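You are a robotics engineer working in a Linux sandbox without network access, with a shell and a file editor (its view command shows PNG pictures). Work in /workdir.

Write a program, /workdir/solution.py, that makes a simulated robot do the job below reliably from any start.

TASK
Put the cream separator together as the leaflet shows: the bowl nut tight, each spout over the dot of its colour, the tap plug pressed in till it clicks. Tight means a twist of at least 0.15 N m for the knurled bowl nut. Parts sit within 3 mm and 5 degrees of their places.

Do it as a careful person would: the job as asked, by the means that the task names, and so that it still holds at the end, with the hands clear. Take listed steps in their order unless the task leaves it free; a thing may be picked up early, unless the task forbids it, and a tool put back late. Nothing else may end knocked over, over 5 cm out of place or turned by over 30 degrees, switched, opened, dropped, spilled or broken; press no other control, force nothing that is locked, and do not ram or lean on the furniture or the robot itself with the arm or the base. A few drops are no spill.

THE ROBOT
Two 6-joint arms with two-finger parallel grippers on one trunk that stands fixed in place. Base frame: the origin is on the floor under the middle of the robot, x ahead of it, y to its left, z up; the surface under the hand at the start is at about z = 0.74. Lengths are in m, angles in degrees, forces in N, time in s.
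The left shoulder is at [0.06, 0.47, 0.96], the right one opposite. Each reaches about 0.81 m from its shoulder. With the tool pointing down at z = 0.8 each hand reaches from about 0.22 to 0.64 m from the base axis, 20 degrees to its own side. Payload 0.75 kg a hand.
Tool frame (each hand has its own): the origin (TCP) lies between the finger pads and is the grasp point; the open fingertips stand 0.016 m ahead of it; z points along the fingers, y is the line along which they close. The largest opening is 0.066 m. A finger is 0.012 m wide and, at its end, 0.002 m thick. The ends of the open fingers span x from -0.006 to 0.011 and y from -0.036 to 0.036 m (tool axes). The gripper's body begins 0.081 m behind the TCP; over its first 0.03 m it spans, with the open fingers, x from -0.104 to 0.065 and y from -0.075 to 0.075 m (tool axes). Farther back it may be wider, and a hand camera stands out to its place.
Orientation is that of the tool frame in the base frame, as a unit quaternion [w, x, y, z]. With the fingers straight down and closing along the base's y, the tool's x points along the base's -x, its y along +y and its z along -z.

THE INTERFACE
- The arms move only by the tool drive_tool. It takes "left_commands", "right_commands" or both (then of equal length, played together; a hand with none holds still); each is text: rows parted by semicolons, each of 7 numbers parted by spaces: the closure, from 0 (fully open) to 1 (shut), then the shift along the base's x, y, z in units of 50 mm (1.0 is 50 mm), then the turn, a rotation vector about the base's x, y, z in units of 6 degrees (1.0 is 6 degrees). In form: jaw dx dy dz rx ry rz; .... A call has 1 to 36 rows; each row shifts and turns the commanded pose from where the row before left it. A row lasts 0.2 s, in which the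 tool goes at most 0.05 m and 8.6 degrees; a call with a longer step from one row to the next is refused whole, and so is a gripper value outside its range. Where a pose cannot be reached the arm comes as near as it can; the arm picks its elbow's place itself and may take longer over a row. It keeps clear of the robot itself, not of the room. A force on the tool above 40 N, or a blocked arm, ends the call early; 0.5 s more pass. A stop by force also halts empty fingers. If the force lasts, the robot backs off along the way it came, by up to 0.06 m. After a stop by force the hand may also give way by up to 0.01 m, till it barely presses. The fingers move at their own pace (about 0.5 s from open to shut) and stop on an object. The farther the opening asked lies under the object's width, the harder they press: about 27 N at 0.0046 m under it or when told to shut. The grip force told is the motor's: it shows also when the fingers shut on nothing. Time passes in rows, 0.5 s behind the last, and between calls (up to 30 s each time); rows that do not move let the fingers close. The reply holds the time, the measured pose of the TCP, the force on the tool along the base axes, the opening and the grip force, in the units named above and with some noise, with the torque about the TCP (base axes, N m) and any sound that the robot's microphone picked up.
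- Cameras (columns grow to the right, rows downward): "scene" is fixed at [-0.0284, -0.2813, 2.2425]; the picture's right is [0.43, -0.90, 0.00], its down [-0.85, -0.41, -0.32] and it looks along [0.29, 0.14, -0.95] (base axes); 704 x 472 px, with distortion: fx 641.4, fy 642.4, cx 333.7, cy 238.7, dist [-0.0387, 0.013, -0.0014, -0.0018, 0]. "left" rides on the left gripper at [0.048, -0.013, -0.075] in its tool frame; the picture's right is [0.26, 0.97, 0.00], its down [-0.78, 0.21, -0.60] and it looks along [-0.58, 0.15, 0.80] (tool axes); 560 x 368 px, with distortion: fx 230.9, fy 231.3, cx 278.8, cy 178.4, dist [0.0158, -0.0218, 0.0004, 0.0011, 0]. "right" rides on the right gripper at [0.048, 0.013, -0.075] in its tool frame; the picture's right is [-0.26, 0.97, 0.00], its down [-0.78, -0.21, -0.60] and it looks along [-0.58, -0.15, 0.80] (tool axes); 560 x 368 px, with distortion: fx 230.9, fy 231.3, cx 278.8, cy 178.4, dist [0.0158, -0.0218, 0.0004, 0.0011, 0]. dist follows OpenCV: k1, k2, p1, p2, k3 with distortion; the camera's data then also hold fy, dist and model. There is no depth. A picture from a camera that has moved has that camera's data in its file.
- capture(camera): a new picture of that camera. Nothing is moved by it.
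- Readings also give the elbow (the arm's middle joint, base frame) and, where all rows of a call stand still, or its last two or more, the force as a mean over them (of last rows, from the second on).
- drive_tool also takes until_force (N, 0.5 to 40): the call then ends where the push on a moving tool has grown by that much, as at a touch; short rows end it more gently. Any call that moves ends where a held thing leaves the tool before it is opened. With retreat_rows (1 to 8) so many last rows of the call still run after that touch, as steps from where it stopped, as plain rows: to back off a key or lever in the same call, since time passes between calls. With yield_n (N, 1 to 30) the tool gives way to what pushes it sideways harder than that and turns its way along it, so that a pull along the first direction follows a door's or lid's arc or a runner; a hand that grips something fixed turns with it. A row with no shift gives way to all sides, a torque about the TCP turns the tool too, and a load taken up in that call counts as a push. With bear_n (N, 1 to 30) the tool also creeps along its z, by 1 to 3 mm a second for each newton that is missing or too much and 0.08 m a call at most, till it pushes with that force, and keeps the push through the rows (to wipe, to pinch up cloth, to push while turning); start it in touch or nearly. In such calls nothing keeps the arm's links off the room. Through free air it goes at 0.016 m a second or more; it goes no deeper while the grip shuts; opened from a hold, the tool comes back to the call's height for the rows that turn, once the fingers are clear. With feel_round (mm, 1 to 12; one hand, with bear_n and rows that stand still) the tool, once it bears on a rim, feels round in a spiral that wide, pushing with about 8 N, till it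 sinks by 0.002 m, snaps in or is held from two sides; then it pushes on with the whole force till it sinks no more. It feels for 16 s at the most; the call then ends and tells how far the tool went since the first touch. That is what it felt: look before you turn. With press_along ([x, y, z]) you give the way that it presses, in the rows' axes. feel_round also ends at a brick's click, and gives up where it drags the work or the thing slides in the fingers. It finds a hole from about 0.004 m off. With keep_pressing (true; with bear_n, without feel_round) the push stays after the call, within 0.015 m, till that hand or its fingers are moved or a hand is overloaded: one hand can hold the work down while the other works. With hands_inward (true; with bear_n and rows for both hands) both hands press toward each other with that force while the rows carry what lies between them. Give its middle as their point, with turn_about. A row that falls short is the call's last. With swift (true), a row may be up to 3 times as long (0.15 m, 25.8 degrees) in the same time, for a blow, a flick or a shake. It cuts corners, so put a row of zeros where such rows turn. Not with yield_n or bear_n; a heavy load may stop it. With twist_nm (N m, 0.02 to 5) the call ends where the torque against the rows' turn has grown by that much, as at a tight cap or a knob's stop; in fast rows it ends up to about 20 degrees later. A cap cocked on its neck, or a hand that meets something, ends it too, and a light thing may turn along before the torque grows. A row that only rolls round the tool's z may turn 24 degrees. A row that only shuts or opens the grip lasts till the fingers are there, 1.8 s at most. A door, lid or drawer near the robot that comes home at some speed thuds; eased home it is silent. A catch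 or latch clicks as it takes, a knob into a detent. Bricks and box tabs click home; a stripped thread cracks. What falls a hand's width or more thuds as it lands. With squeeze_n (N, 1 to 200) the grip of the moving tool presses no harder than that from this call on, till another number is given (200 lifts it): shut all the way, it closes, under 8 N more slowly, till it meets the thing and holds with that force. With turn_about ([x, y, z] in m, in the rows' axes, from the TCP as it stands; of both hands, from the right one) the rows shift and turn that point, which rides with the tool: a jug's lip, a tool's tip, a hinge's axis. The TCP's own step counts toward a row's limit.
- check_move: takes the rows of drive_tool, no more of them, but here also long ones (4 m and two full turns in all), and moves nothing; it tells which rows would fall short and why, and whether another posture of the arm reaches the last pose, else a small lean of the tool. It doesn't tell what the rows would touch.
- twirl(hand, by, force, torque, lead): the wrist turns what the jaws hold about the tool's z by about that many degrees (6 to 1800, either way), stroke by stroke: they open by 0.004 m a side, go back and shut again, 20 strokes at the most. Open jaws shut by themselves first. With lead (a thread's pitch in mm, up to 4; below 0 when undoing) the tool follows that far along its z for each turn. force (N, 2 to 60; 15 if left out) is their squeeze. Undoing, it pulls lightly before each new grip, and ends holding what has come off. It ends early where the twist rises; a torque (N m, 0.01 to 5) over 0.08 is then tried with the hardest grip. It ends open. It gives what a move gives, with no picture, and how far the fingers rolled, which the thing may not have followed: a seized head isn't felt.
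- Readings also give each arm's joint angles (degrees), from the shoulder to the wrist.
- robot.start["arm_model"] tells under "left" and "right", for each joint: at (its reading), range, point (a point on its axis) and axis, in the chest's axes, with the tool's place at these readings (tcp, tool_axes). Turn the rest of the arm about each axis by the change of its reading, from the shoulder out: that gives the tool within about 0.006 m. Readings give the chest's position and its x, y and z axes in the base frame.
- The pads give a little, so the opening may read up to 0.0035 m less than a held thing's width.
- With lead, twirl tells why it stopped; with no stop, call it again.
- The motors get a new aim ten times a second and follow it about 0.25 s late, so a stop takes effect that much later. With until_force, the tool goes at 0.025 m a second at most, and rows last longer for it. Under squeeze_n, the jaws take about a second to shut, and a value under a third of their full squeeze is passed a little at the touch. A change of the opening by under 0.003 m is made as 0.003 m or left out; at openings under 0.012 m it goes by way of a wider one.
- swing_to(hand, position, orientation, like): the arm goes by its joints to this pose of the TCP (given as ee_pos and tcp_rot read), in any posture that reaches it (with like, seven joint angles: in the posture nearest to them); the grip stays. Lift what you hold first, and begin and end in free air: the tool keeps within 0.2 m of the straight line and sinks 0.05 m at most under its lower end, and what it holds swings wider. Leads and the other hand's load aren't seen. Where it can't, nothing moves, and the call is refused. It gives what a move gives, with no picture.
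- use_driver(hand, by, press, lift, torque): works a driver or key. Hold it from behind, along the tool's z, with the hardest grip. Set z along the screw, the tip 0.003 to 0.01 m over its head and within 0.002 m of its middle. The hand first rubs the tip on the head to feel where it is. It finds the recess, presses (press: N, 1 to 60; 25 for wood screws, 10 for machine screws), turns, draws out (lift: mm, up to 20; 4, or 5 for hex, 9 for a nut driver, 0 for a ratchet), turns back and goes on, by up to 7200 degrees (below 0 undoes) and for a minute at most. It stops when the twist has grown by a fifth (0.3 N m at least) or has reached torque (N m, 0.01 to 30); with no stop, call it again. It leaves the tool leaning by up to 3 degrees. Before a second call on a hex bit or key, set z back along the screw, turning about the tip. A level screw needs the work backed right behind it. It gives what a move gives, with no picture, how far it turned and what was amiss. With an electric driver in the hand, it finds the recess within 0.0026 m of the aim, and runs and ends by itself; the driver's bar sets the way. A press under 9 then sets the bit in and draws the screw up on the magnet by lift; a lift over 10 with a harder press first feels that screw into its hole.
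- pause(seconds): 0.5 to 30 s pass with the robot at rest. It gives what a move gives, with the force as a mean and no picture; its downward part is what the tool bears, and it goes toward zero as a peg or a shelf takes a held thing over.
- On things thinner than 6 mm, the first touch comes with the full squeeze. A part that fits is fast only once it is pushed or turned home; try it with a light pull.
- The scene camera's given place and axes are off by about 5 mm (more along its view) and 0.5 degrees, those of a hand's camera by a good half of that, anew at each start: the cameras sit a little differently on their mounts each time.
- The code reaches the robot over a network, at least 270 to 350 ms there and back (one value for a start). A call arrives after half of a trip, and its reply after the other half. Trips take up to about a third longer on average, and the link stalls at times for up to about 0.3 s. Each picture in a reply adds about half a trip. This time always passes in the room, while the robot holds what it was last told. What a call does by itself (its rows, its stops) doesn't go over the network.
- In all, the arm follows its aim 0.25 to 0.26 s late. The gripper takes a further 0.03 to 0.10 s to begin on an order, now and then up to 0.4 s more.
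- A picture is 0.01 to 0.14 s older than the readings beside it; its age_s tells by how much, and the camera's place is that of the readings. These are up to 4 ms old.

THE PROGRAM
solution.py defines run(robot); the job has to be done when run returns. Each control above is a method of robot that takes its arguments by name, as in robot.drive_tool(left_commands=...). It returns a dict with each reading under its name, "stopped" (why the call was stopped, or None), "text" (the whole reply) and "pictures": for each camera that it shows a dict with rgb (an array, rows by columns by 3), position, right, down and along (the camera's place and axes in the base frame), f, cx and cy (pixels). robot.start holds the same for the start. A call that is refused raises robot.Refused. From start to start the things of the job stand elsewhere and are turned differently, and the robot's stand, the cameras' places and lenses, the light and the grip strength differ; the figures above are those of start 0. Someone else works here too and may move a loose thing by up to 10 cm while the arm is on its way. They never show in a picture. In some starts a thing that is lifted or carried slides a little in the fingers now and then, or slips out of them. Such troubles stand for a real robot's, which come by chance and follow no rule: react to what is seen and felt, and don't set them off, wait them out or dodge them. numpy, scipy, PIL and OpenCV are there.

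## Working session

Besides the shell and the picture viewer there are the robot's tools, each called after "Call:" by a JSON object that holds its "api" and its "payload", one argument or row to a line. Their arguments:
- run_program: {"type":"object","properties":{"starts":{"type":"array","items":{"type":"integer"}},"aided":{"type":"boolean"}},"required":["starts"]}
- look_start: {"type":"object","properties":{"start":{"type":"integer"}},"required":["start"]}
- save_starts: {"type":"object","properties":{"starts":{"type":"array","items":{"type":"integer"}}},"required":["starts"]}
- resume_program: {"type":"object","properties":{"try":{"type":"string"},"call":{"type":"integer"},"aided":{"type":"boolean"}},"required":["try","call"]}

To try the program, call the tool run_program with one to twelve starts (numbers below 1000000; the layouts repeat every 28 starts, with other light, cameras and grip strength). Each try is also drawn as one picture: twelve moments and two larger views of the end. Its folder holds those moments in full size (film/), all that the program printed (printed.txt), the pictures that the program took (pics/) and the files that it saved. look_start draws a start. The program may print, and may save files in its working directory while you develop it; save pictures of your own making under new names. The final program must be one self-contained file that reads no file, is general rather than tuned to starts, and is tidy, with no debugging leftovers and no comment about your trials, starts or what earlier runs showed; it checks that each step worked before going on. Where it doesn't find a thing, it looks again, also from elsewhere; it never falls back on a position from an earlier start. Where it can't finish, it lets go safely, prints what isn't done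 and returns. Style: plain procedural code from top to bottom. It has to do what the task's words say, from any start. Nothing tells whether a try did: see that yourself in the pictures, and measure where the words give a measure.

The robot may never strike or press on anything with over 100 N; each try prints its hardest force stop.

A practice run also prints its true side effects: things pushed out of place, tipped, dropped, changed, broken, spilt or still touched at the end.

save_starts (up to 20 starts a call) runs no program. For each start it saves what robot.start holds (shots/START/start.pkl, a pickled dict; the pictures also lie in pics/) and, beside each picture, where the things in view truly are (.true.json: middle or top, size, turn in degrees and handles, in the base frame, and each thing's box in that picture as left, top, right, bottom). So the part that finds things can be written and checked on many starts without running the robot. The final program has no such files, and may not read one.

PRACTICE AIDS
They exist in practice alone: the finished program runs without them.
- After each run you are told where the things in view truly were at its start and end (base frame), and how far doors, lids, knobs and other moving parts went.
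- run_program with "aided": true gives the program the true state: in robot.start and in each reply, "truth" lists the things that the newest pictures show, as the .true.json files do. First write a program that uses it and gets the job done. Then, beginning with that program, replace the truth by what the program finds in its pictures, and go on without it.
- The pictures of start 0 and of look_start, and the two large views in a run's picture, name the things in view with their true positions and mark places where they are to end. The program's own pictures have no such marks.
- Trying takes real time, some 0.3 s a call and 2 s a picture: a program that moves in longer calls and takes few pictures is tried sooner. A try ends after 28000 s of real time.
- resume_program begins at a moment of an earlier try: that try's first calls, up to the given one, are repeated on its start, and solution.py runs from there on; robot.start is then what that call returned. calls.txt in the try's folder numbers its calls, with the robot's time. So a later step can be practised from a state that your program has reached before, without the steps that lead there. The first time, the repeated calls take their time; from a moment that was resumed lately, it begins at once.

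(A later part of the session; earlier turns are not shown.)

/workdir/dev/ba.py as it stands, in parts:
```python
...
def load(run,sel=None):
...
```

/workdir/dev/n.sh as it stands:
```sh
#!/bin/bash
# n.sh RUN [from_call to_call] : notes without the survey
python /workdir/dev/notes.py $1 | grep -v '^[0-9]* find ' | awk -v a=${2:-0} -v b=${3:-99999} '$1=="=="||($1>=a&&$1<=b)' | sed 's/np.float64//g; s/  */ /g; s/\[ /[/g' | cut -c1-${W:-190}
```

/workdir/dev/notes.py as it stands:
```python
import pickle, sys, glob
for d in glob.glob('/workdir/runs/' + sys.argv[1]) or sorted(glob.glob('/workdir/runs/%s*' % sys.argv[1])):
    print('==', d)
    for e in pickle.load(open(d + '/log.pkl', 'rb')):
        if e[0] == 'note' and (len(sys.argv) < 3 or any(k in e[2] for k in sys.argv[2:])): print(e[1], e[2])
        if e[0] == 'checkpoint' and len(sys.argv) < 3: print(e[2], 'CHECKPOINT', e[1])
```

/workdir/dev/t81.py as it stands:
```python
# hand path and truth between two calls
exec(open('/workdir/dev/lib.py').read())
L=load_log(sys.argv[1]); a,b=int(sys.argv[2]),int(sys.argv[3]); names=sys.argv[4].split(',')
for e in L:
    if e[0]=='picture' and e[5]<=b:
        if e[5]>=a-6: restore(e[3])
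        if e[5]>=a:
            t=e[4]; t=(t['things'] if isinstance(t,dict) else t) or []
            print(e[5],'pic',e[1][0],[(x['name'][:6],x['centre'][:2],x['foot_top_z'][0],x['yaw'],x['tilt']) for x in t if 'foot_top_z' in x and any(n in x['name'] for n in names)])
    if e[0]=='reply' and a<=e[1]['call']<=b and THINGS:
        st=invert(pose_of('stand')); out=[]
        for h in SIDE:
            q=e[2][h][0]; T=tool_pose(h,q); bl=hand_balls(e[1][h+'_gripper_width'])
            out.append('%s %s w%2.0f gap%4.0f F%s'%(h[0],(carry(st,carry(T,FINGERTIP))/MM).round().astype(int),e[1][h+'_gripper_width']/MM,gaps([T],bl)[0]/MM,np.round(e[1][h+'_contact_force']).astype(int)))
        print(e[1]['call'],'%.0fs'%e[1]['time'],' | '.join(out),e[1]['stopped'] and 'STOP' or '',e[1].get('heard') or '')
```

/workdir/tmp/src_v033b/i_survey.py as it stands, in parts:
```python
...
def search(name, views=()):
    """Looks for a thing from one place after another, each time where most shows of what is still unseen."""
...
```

View /workdir/tmp/m.png

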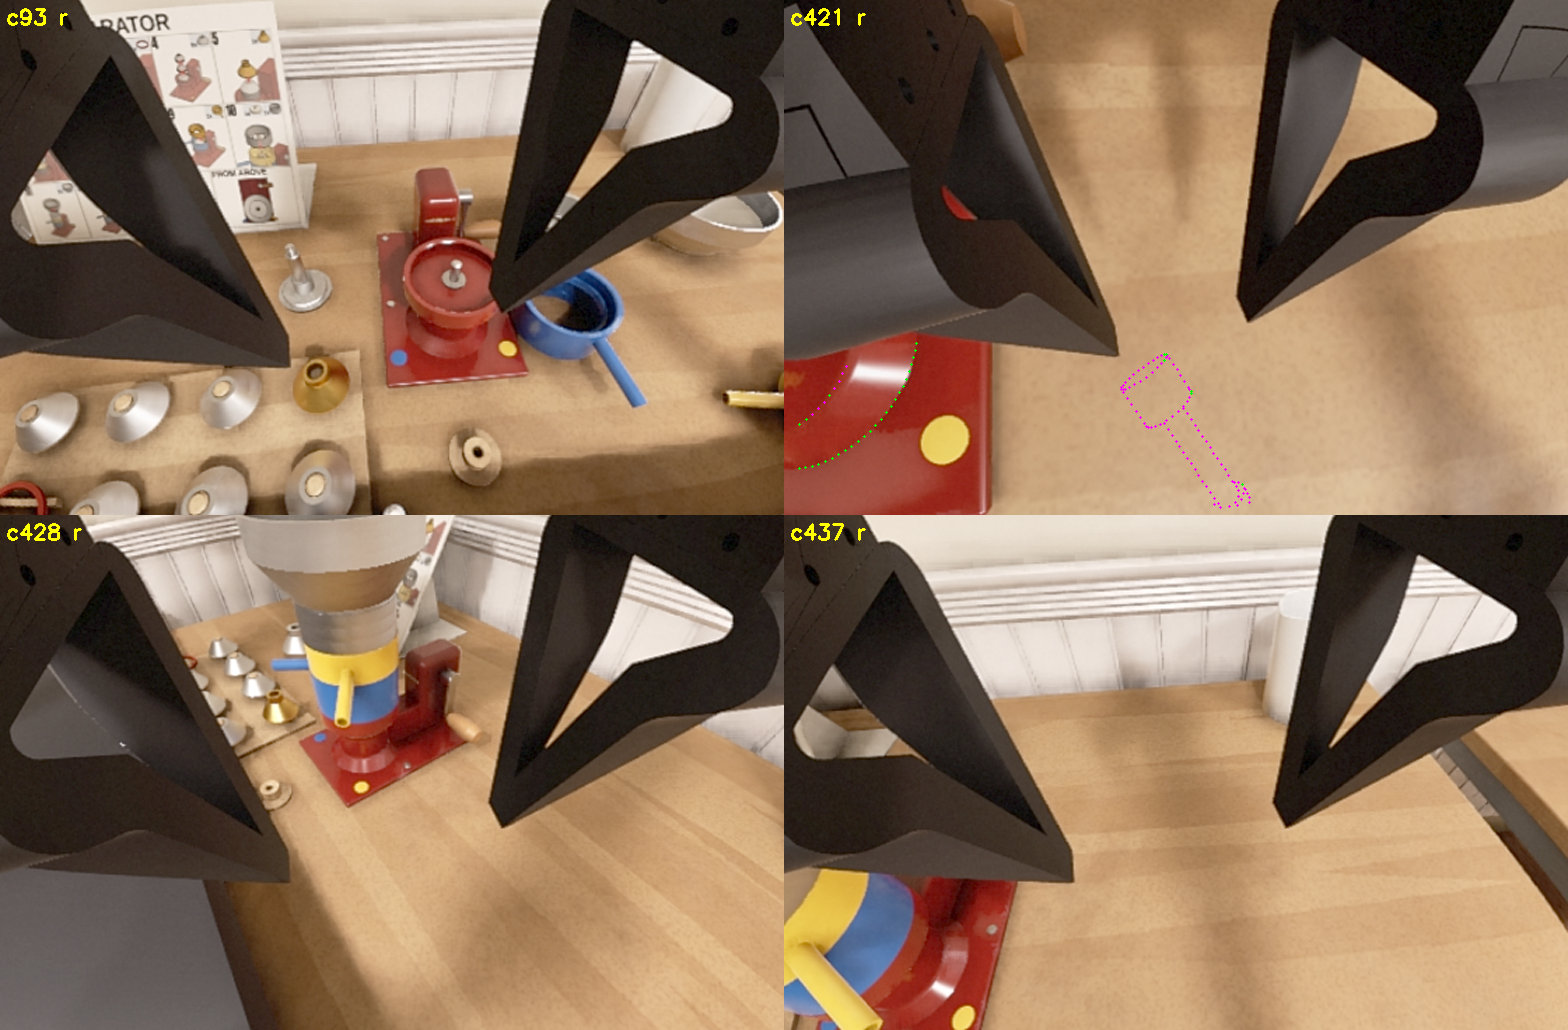

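```bash
cd /workdir; cat > dev/t82.py <<'E'
# presses: drift against the spouts' turn; slips
import pickle,glob,re,sys,types,os
import numpy as np
for d in sorted(glob.glob('/workdir/runs/02[7-9]_*')+glob.glob('/workdir/runs/03*_*')):
    f=d+'/notes.pkl'
    if not os.path.exists(f):
        if not os.path.exists(d+'/log.pkl'): continue
        try: L=pickle.load(open(d+'/log.pkl','rb'))
        except Exception: continue
        pickle.dump([e for e in L if e[0]=='note'],open(f,'wb'))
    N=pickle.load(open(f,'rb')); T=[e[2] for e in N]
    if sys.argv[1]=='slips':
        plans=0
        for i,t in enumerate(T):
            plans+=t.startswith('closed')
            if 'left the tool' in t or 'slipped out' in t or 'slid too far' in t:
                print(d[-12:],'grip',plans,t[8:40],'row' in t and re.search(r'row \d+',t)[0] or t[-25:],'| before:',T[i-1][:30],'| next:',next((x[:50] for x in T[i+1:] if x.startswith(('DONE','TROUBLE'))),''))
        continue
    for i,t in enumerate(T):
        if t.startswith('press with'):
            j=i+1; dr=[]
            while j<len(T) and not T[j].startswith(('DONE','TROUBLE')):
                m=re.match(r'press (\d+) \[(.*?)\]',T[j])
                if m: dr.append((int(m[1]),*map(float,m[2].split())))
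                j+=1
            ang=lambda seq,n: next((float(x.split('[')[1].strip(']').split()[3]) for x in seq if x.startswith('turned '+n)),np.nan)
            if dr:
                dr=np.array(dr); r=np.hypot(dr[:,1],dr[:,2])
                print(d[-12:],t[11:].ljust(18),'F %2d'%dr[-1,0],'drift max %.1f'%r.max(),' '.join('%.1f'%x for x in r).ljust(32),'blue %+5.1f yellow %+5.1f'%(ang(T[j:],'blue')-ang(T[i::-1],'blue'),ang(T[j:],'yellow')-ang(T[i::-1],'yellow')),T[j][:7])
E
python3 dev/t82.py press; python3 dev/t82.py slips
```

```text
/027_start28 right 0.68 20.00   F 17 drift max 1.8 1.5 1.6 1.8 0.8                  blue  -5.6 yellow  -0.7 DONE pr
/027_start32 right 0.72 20.00   F 17 drift max 3.4 1.4 2.6 3.3 3.4                  blue  -0.1 yellow  +0.3 DONE pr
/027_start36 right 0.75 20.00   F  9 drift max 1.9 1.0 1.9                          blue  +0.3 yellow  +0.0 DONE pr
/027_start38 right 0.69 20.00   F 25 drift max 6.5 3.1 4.8 5.4 5.9 6.5 6.0          blue  -1.7 yellow  -0.4 DONE pr
/027_start41 right 0.97 30.00   F 45 drift max 8.2 2.0 3.2 3.6 4.6 5.2 5.3 5.8 6.2 6.4 7.3 8.2 blue  +0.9 yellow  +0.4 DONE pr
/027_start46 left 0.71 20.00    F 17 drift max 3.0 1.8 1.9 2.6 3.0                  blue  +0.3 yellow  +0.0 DONE pr
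/027_start51 right 1.21 30.00   F 13 drift max 4.1 2.6 4.1 4.1                      blue  +0.1 yellow  +0.3 DONE pr
/027_start52 right 0.52 20.00   F 21 drift max 4.6 1.6 2.4 4.2 4.6 4.3              blue  +7.6 yellow  -9.8 DONE pr
/027_start54 right 1.24 30.00   F 13 drift max 3.4 2.1 2.8 3.4                      blue  -0.2 yellow  +0.5 DONE pr
/027_start55 right 0.59 20.00   F 57 drift max 31.3 2.6 7.9 9.8 10.9 14.6 15.1 16.2 19.9 21.2 25.4 25.8 27.8 29.0 31.3 blue +65.7 yellow  +nan TROUBLE
/028_start29 right 0.72 20.00   F  9 drift max 2.5 1.5 2.5                          blue +29.4 yellow +19.1 DONE pr
/028_start34 right 0.99 30.00   F 21 drift max 3.9 0.7 2.1 3.6 3.9 2.1              blue  +0.3 yellow  +0.3 DONE pr
/028_start37 right 0.98 30.00   F 25 drift max 3.1 1.6 2.8 3.1 2.8 1.8 1.1          blue  +0.7 yellow  +0.4 DONE pr
/028_start39 right 0.74 20.00   F 25 drift max 2.9 1.3 1.8 2.9 2.5 2.2 0.4          blue +14.7 yellow +13.4 DONE pr
/028_start44 right 1.30 30.00   F 17 drift max 3.9 2.1 3.6 3.9 1.5                  blue  +3.1 yellow  -0.5 DONE pr
/028_start47 right 1.01 30.00   F 29 drift max 2.5 2.5 1.8 2.5 2.1 2.0 2.1 1.1      blue  +1.0 yellow  +0.4 DONE pr
/028_start51 right 1.28 30.00   F  9 drift max 1.8 0.3 1.8                          blue  +0.3 yellow  -0.3 DONE pr
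/028_start55 right 0.57 20.00   F 17 drift max 3.6 1.9 2.3 3.6 0.6                  blue -15.0 yellow -22.0 TROUBLE
/029_start28 right 0.69 20.00   F 13 drift max 1.7 0.7 1.2 1.7                      blue  +nan yellow  +8.7 DONE pr
/029_start29 right 0.71 20.00   F  5 drift max 1.2 1.2                              blue  +nan yellow  -2.1 DONE pr
/029_start30 right 1.30 30.00   F 21 drift max 3.7 0.9 2.4 3.2 3.7 0.8              blue  +nan yellow  +0.2 DONE pr
/029_start31 right 0.74 20.00   F 17 drift max 2.5 1.7 2.0 2.5 0.7                  blue  +nan yellow  -1.7 DONE pr
/029_start36 right 0.74 20.00   F 13 drift max 2.2 1.0 2.2 1.7                      blue  +nan yellow  -2.4 DONE pr
/029_start38 right 0.70 20.00   F 29 drift max 3.1 1.4 1.3 2.7 3.1 2.1 2.6 0.6      blue  +nan yellow +49.3 DONE pr
/031_start28 right 0.69 20.00   F 17 drift max 2.4 0.9 2.3 2.4 1.2                  blue  -0.7 yellow  +0.6 DONE pr
/031_start33 right 0.71 20.00   F 13 drift max 1.6 1.5 1.6 0.9                      blue  +0.4 yellow  +0.1 DONE pr
/031_start35 right 0.82 20.00   F 13 drift max 2.5 1.4 2.5 1.8                      blue  +0.3 yellow  +0.5 DONE pr
/031_start39 right 0.72 20.00   F 25 drift max 3.3 0.4 1.1 2.5 2.9 3.3 0.6          blue  +0.4 yellow  +0.5 DONE pr
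/031_start40 right 0.70 20.00   F 17 drift max 3.7 1.7 2.2 3.7 0.9                  blue  +0.0 yellow  -0.1 DONE pr
/031_start41 right 0.97 30.00   F 25 drift max 3.0 1.8 2.5 2.3 2.8 3.0 0.4          blue  +0.7 yellow  +1.0 DONE pr
/031_start45 right 0.71 20.00   F 29 drift max 2.6 1.1 1.2 2.5 2.6 2.5 2.3 1.5      blue  +0.1 yellow  +0.5 DONE pr
/031_start52 right 0.52 20.00   F 25 drift max 3.8 0.5 2.0 2.4 3.8 3.7 1.2          blue  +0.4 yellow  +1.1 DONE pr
/031_start53 right 0.57 20.00   F  9 drift max 1.7 0.5 1.7                          blue  -1.3 yellow  +1.2 DONE pr
/031_start55 right 0.58 20.00   F 17 drift max 2.1 1.8 1.7 2.1 1.2                  blue  +0.1 yellow  +2.2 DONE pr
/032_start56 right 0.69 20.00   F 17 drift max 2.1 1.9 2.0 2.1 0.7                  blue  +0.3 yellow  +0.9 DONE pr
/032_start60 right 0.73 20.00   F 25 drift max 3.7 0.8 1.9 3.7 2.2 1.9 2.1          blue  +0.3 yellow  +0.6 DONE pr
/032_start61 right 0.70 20.00   F 17 drift max 3.3 0.6 1.8 3.3 1.0                  blue  +0.2 yellow  +0.3 DONE pr
/032_start63 right 0.82 20.00   F 25 drift max 2.3 2.3 1.9 1.7 1.9 2.1 2.0          blue  -1.4 yellow  -0.3 DONE pr
/032_start66 right 0.70 20.00   F 21 drift max 3.8 1.6 2.2 3.8 3.3 0.1              blue  +0.4 yellow  -0.1 DONE pr
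/032_start69 right 0.96 30.00   F 13 drift max 2.4 1.1 1.8 2.4                      blue  +1.2 yellow  +0.2 DONE pr
/032_start80 right 0.52 20.00   F  9 drift max 1.5 0.9 1.5                          blue  -1.4 yellow  +0.1 DONE pr
/032_start81 right 0.57 20.00   F 13 drift max 1.8 1.6 1.7 1.8                      blue  +0.4 yellow  +0.5 DONE pr
/032_start82 right 1.26 30.00   F 13 drift max 2.9 1.5 2.9 2.2                      blue  +0.0 yellow  -0.2 DONE pr
033_start100 right 1.30 30.00   F 25 drift max 4.6 1.6 1.5 3.4 4.6 4.6 3.4          blue  +0.3 yellow  +0.0 DONE pr
033_start102 left 0.72 20.00    F  9 drift max 1.5 1.5 1.3                          blue  +9.2 yellow  +8.0 DONE pr
033_start103 right 1.00 30.00   F 17 drift max 2.4 0.5 1.1 2.4 2.4                  blue  +0.5 yellow  +0.4 DONE pr
033_start104 left 1.58 40.00    F  5 drift max 0.7 0.7                              blue  -0.4 yellow  +0.5 DONE pr
/033_start86 right 1.36 30.00   F 13 drift max 2.2 0.3 1.3 2.2                      blue  -0.2 yellow  +0.4 DONE pr
/033_start87 right 0.73 20.00   F 21 drift max 2.9 0.8 2.1 2.9 2.4 0.8              blue  +0.1 yellow  +0.2 DONE pr
/033_start90 right 0.98 30.00   F  9 drift max 2.1 1.0 2.1                          blue  -0.5 yellow  +0.3 DONE pr
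/033_start93 right 0.96 30.00   F 13 drift max 3.1 0.3 2.0 3.1                      blue  +0.5 yellow  +0.4 DONE pr
/033_start95 right 0.73 20.00   F  9 drift max 1.6 1.6 1.4                          blue  +0.9 yellow  +0.3 DONE pr
/033_start98 left 1.39 40.00    F  9 drift max 1.9 1.2 1.9                          blue -23.5 yellow -27.4 DONE pr
/033_start99 right 0.57 20.00   F 17 drift max 2.3 1.1 2.3 2.2 0.8                  blue  +0.3 yellow  +0.1 DONE pr
034_start100 right 1.32 30.00   F 25 drift max 4.3 2.1 2.6 3.9 4.3 4.1 1.0          blue  +0.5 yellow  +0.0 DONE pr
/034_start50 right 0.76 20.00   F  9 drift max 1.5 0.9 1.5                          blue  +0.7 yellow  -0.1 DONE pr
/034_start51 right 1.28 30.00   F 13 drift max 3.0 2.4 3.0 1.1                      blue  -0.2 yellow  +0.1 DONE pr
/034_start64 right 0.74 20.00   F 21 drift max 3.3 0.8 1.6 2.9 3.3 1.8              blue -14.8 yellow -18.5 TROUBLE
/034_start81 right 0.57 20.00   F 13 drift max 2.1 2.1 2.1 1.1                      blue  +0.0 yellow  +0.5 DONE pr
/027_start55 grip 13 press_plug () stopped in row 6 ( row 6 | before: sight tank 0.70 moved [ 1.2  0 | next: TROUBLE press_plug () the tank is nowhere to be se
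/029_start34 grip 4 fit_part ('chamber',) stopped in row 7 | before: sight chamber 0.72 moved [-5.6 | next: 
/029_start34 grip 4 aceback (most recent call last): row 7 | before: TROUBLE fit_part ('chamber',)  | next: 
/030_start52 grip 3 fit_part ('hood',) stopped in ro row 8 | before: sight hood 0.85 moved [-0.7  0 | next: TROUBLE fit_part ('hood',) it does not sit right 
/030_start52 grip 6 fit_part ('hood',) stopped in ro row 11 | before: closed [ 0.  -0.3 -0.1] after  | next: TROUBLE fit_part ('hood',) it does not sit right 
/030_start55 grip 3 fit_part ('hood',) stopped in ro row 8 | before: closed [-0.2  0.7  0.2] after  | next: TROUBLE fit_part ('hood',) it does not sit right 
/030_start55 grip 7 fit_part ('hood',) stopped in ro row 6 | before: closed [ 0.1  0.1 -0.5] after  | next: 
/030_start55 grip 7 aceback (most recent call last): row 6 | before: TROUBLE fit_part ('hood',) sto | next: 
/031_start28 grip 10 fit_part ('plug',) stopped in ro row 8 | before: closed [0.2 0.9 0.3] after [-1 | next: TROUBLE fit_part ('plug',) it does not go in 
/031_start45 grip 1 fit_part ('base',) stopped in ro row 10 | before: closed [0.7 0.7 1.1] after [0. | next: DONE fit the base [('bowl base', [0.455, -0.15], [
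/031_start55 grip 4 lay_out_plug () stopped in row 6 row 6 | before: closed [ 0.1  0.2 -1.5] after  | next: TROUBLE lay_out_plug () stopped in row 3 (right ha
/031_start55 grip 5 lay_out_plug () stopped in row 3 row 3 | before: closed [ 0.1 -0.5 -1.3] after  | next: TROUBLE lay_out_plug () stopped in row 3 (right ha
/031_start55 grip 6 lay_out_plug () stopped in row 3 row 3 | before: closed [ 0.7 -0.3 -1.6] after  | next: TROUBLE lay_out_plug () the grip missed it 
/032_start64 grip 4 fit_part ('disc 1',) stopped in  row 7 | before: closed [-0.1 -0.5 -1.5] after  | next: DONE fit the disc 1 []
/032_start73 grip 10 fit_part ('hood',) stopped in ro row 7 | before: closed [-0.2 -0.8 -0. ] after  | next: DONE fit the hood [('bowl hood', [0.455, -0.15], [
/032_start73 grip 21 fit_part ('tank',) stopped in ro row 17 | before: sight tank 0.85 moved [  3.6   | next: TROUBLE fit_part ('tank',) the tank is nowhere to 
/033_start85 grip 2 fit_part ('ring',) stopped in ro row 5 | before: watch r ring 0.71 [0.72, 0.75] | next: TROUBLE fit_part ('ring',) no hand can bring it ho
/033_start99 grip 19 fit_part ('plug',) stopped in ro row 8 | before: draw out [ -0. -40.   0.] 14.0 | next: DONE fit_part plug
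034_start100 grip 1 lay_out_plug () stopped in row 1 row 1 | before: draw out [-60.   0.   0.] 14.0 | next: DONE bring the plug within reach 
/034_start49 grip 4 fit_part ('chamber',) stopped in row 7 | before: sight chamber 0.72 moved [-3.6 | next: TROUBLE fit_part ('chamber',) the chamber is nowhe
/034_start55 grip 1 lay_out_plug () stopped in row 6 row 6 | before: put back plug 1 1.11 | next: TROUBLE lay_out_plug () a part is no longer where 
/034_start64 grip 4 fit_part ('chamber',) it has sli id too far to be carried  | before: sight chamber 0.66 moved [-1.3 | next: DONE fit the chamber [('skim milk ', [0.437, -0.12
```

```bash
cd /workdir; for s in 100 81 50 51; do W=260 dev/n.sh 034_start$s 0 999 | grep "== \|offset\|OFFSET\|shift tank\|pinch\|turn spout" | sed "s/\[0.8[0-9]*, 0.[89][0-9]*\], //g; s/\[0.951, 1.031\], //" ; done; OMP_NUM_THREADS=1 python3 dev/t81.py 034_start55 476 496 "milk tank" | cut -c1-170
```

```text
== /workdir/runs/034_start100
255 offset l [2.1 0.8]
256 offset r [2.1 0.8]
256 OFFSET [2.1 0.8 0. ] [('skim milk ', [0.437, -0.025], 125.0, 0), ('cream spou', [0.438, -0.077], -125.0, 0), ('milk tank', [0.458, -0.05], -147.0, 0)]
256 shift tank right 0.54 [-1.8 -0.7 -0. ]
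261 pinch [-0.7 0. 1.4] [('milk tank', [0.458, -0.05], -147.0, 0)]
273 offset l [0.1 3.8]
274 offset r [0.1 3.4]
274 OFFSET [0. 3.4 0. ] [('skim milk ', [0.436, -0.023], 126.0, 0), ('cream spou', [0.437, -0.075], -124.0, 0), ('milk tank', [0.455, -0.047], -142.0, 0)]
274 shift tank right 0.44 [-0. -2.9 -0. ]
278 pinch [-0.2 -0.6 -0.4] [('milk tank', [0.455, -0.047], -142.0, 0)]
286 offset l [1.5 1.3]
287 offset r [1.5 1. ]
287 OFFSET [1.5 1. 0. ] [('skim milk ', [0.436, -0.023], 126.0, 0), ('cream spou', [0.438, -0.075], -124.0, 0), ('milk tank', [0.456, -0.049], -145.0, 0)]
287 shift tank right 0.54 [-1.2 -0.9 -0. ]
292 pinch [0.1 0.5 1.6] [('milk tank', [0.456, -0.049], -145.0, 0)]
299 turn spout blue spout left -14.01 -0.69 -3.81 2.64
== /workdir/runs/034_start81
210 offset l [-0.6 -0.1]
211 offset r [-0.8 -0.3]
211 OFFSET [-0.9 -0.3 -0. ] [('skim milk ', [0.337, -0.073], 124.0, 0), ('cream spou', [0.337, -0.127], -125.0, 0), ('milk tank', [0.355, -0.1], -176.0, 0)]
== /workdir/runs/034_start50
79 turn spout blue spout left 3.72 0.00 6.77 0.27
284 offset l [0.7 -0.1]
285 offset r [0.8 0.1]
285 OFFSET [0.8 0.1 0. ] [('skim milk ', [0.387, -0.074], 125.0, 0), ('cream spou', [0.388, -0.126], -124.0, 0), ('milk tank', [0.406, -0.1], 41.0, 0)]
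== /workdir/runs/034_start51
227 offset l [0.2 0.1]
228 offset r [0.3 -0.2]
228 OFFSET [0.3 -0.2 0. ] [('skim milk ', [0.487, -0.074], 124.0, 0), ('cream spou', [0.488, -0.127], -125.0, 0), ('milk tank', [0.506, -0.101], 7.0, 0)]
476 pic l [('milk t', [0.406, -0.149], 0.951, -114.0, 0)]
477 1281s l [-32 180 327] w66 gap 271 F[ 2 -3  1] | r [-152   65  259] w66 gap  27 F[ -6 -11  -5]  
478 pic r [('milk t', [0.406, -0.149], 0.951, -114.0, 0)]
479 1286s l [-32 180 327] w66 gap 272 F[ 2 -2  2] | r [-144 -122  262] w66 gap 171 F[-3 -2  0]  
480 pic r [('milk t', [0.406, -0.149], 0.951, -114.0, 0)]
481 1292s l [-141  249  254] w66 gap 163 F[  8 -13   1] | r [-144 -122  261] w66 gap 171 F[-3 -3  0]  
482 pic l [('milk t', [0.406, -0.149], 0.951, -114.0, 0)]
483 1299s l [-50 603 276] w66 gap 243 F[11 -1  4] | r [-144 -122  261] w66 gap 170 F[ 0 -2  0]  
484 1304s l [-50 604 275] w66 gap 242 F[ 8 -2  3] | r [-157  184  262] w66 gap 174 F[ -8 -24  -9]  
485 pic r [('milk t', [0.406, -0.149], 0.951, -114.0, 0)]
486 1338s l [-51 605 277] w66 gap 243 F[ 2 -1  0] | r [-172   86   78] w36 gap  13 F[ 5 12  4]  
487 pic r [('milk t', [0.406, -0.149], 0.951, -114.0, 0)]
488 pic l [('milk t', [0.406, -0.149], 0.951, -114.0, 0)]
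489 pic r [('milk t', [0.406, -0.149], 0.951, -114.0, 0)]
490 1341s l [-51 604 277] w66 gap 243 F[4 0 1] | r [-172   86   80] w36 gap  12 F[ 4 10  3]  
491 1342s l [-51 604 277] w66 gap 243 F[2 1 2] | r [-172   86   80] w36 gap  12 F[0 1 4]  
492 1343s l [-51 604 277] w66 gap 243 F[3 1 1] | r [-172   85   80] w48 gap  12 F[0 0 2]  
493 1347s l [-51 604 277] w66 gap 243 F[3 0 0] | r [-170   91  132] w48 gap -11 F[-1  0 -8]  
494 1352s l [-30 181 329] w66 gap 272 F[-9 10 -4] | r [-169   92  134] w48 gap -12 F[ 1  1 -6]  
495 pic l [('milk t', [0.495, 0.076], 0.734, 43.0, 169)]
496 1358s l [-30 180 329] w66 gap 272 F[-6  6 -2] | r [-77 -13 356] w66 gap 277 F[ -8 -10  -8]  
```

```bash
cd /workdir; cat src/b_arm.py; sed -n 1,45p src/i_survey.py
```

```text
# ---------------------------------------------------------------- moving the arms

OPENING = 0.066
STICK = np.array([0.03, 0.10, 0.05, 0.08, 0.08, 0.15]) * DEG
STIFFNESS = np.array([100, 400, 430, 12, 57, 11.5])


def demand(condition, trouble):
    if not condition:
        raise RuntimeError(trouble)


def take_readings(reply):
    for hand, arm in ARMS.items():
        q = np.delete(reply[hand + '_joint angles'], 2) * DEG
        q[[0, 3, 5]] *= -SIDE[hand]
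        tcp = forward(hand, q)[:3, 3]
        J = jacobian(hand, q, tcp)[:3]
        arm['q'] = q + J.T @ np.linalg.solve(J @ J.T + 0.03 * np.eye(3), reply[hand + '_ee_pos'] - tcp)
        arm['width'] = reply[hand + '_gripper_width']
        arm['squeeze'] = reply[hand + '_grip_force']  #dbg
        arm['borne'] = reply[hand + '_contact_force'][2]
    STATE['heard'] += reply.get('heard') or ''
    STATE['reply'] = reply  #dbg
    record('reply', dict({k: v for k, v in reply.items() if k not in ('pictures', 'truth', 'arm_model', 'text')}, call=CALLS[0], true=brief(reply.get('truth'))), {h: (a['q'], a.get('aim'), a.get('way')) for h, a in ARMS.items()})  #dbg
    return reply


def lead(hand, q, way):
    """How far each motor's aim lies from its joint while that moves this way, by sag and friction."""
    load = gravity_levers(hand, q)
    friction = np.array([0.14, 0.40 + 0.95 * abs(load[1]), 0.42, 0.14, 0.22, 0.14])
    return (way * friction - load * [0, 1.6, 0.45, 0.3, 0.35, 0]) * DEG


def send(hand, aims, **options):
    """Plays motor aims, one row each; a step too long for a row is split. A stop brings both arms to rest."""
    arm, rows = ARMS[hand], []
    last = forward(hand, arm['aim'])
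    for aim in aims:
        pose = forward(hand, aim)
        step = difference(pose, last)
        count = int(max(np.linalg.norm(step[:3]) / 0.049, np.linalg.norm(step[3:]) / (8.5 * DEG))) + 1
        row = np.r_[arm['jaw'], step[:3] / 0.05 / count, step[3:] / (6 * DEG) / count]
        rows += [' '.join('%.5f' % value for value in row)] * count
        last, arm['aim'] = pose, aim
    for first in range(0, len(rows), 36):
        reply = take_readings(STATE['robot'].drive_tool(**{hand + '_commands': '; '.join(rows[first:first + 36])}, **options))
        if reply['stopped']:
            for stopped, arm in ARMS.items():
                arm.update(way=np.zeros(6), aim=arm['q'] + lead(stopped, arm['q'], np.zeros(6)))
            break
    return reply


def follow(hand, path, rest=1, free=True, **options):
    """Leads the joints along a path. A move in free air also shows where the aim has drifted to."""
    arm = ARMS[hand]
    held, aim, way, aims = arm['q'], arm['aim'], arm['way'], []
    moved, trust = np.zeros(6, bool), min(0.3 + np.abs(path[-1] - held).max() / (40 * DEG), 0.7)
    for q in path:
        moving = np.abs(q - held) > STICK
        new_way = np.where(moving, np.sign(q - held), way)
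        ahead = lead(hand, q, new_way)
        if not aims and new_way[1] != way[1]:
            aims.append(np.where(moving, held + ahead, aim))
        held, aim, way = np.where(moving, q, held), np.where(moving, q + ahead, aim), new_way
        moved |= moving
        aims.append(aim)
    arm['way'] = way
    reply = send(hand, aims + [aim] * rest, **options)
    if free and not reply['stopped']:
        arm['aim'] = arm['aim'] + trust * moved * (arm['q'] - held)
    return reply


# ---------------------------------------------------------------- looking round

SURVEY = ((0.27, 0.13, -5), (0.39, 0.13, 0), (0.47, 0.15, 10), (0.5, 0.42, 0), (0.38, 0.42, 0), (0.27, 0.42, -5))
SEARCH_ORDER = ['stand', 'blue spout', 'yellow spout', 'ring', 'top disc', 'tank', 'chamber', *DISCS,
                'hood', 'base', 'float', 'nut', 'holder']


def jitter():
    return STATE['chance'].uniform([-20, -20, 0], [5, 20, 25]) * MM


def coverage(view, spots):
    """Which places of a grid over the table lie well within a view."""
    points = carry(invert(camera_pose(view)), spots.reshape(-1, 3))
    shown = np.linalg.norm(points, axis=1) < 0.42
    shown[shown] = uncovered(view, None, points[shown])
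    return cv2.blur(shown.reshape(spots.shape[:2]).astype(np.float32), (3, 3)) ** 3


def search(name, views=()):
    """Looks for a thing from one place after another, each time where most shows of what is still unseen."""
    spots, views = table_grid(0.03, 0.01), list(views)
    chances = np.exp(-(np.linalg.norm(spots - pose_of(name)[:3, 3], axis=-1) / 0.13) ** 2) + 0.02
    for view in views:
        chances *= 1 - 0.8 * coverage(view, spots)
    lookouts = []
    for hand, x, y, azimuth in itertools.product(SIDE, (0.27, 0.38, 0.49, 0.58), (-0.05, 0.1, 0.25, 0.42), (-70, -10, 50)):
        for z in (1.0, 1.12):
            T = frame([x, y * SIDE[hand], z] + jitter(), leaning(azimuth * SIDE[hand] * DEG, 5 * DEG))
            q = readings_for(hand, T)
            if posture_cost(q) < 5 and arm_room(hand, [q])[0] > 0.03:
                lookouts.append((hand, T, coverage(blank_view(hand, q), spots)))
                break
    for tried in range(10):
        hand, T, shown = lookouts.pop(int(np.argmax([(chances * lookout[2]).sum() for lookout in lookouts])))
        make_way(hand, [T])
        ARMS[hand]['jaw'] = 0.0
        travel(hand, T)
        views.append(photograph(hand))
        track_neighbours(views[-1])
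        note('search', name, hand, T[:3, 3] / MM)  #dbg
        if find_plug(views, 0.72 - 0.03 * tried) if name == 'plug' else find(views, name, 0.52, True):
            note('found', name, pose_of(name)[:3, 3] / MM)  #dbg
            return True
        chances *= 1 - 0.8 * shown
```

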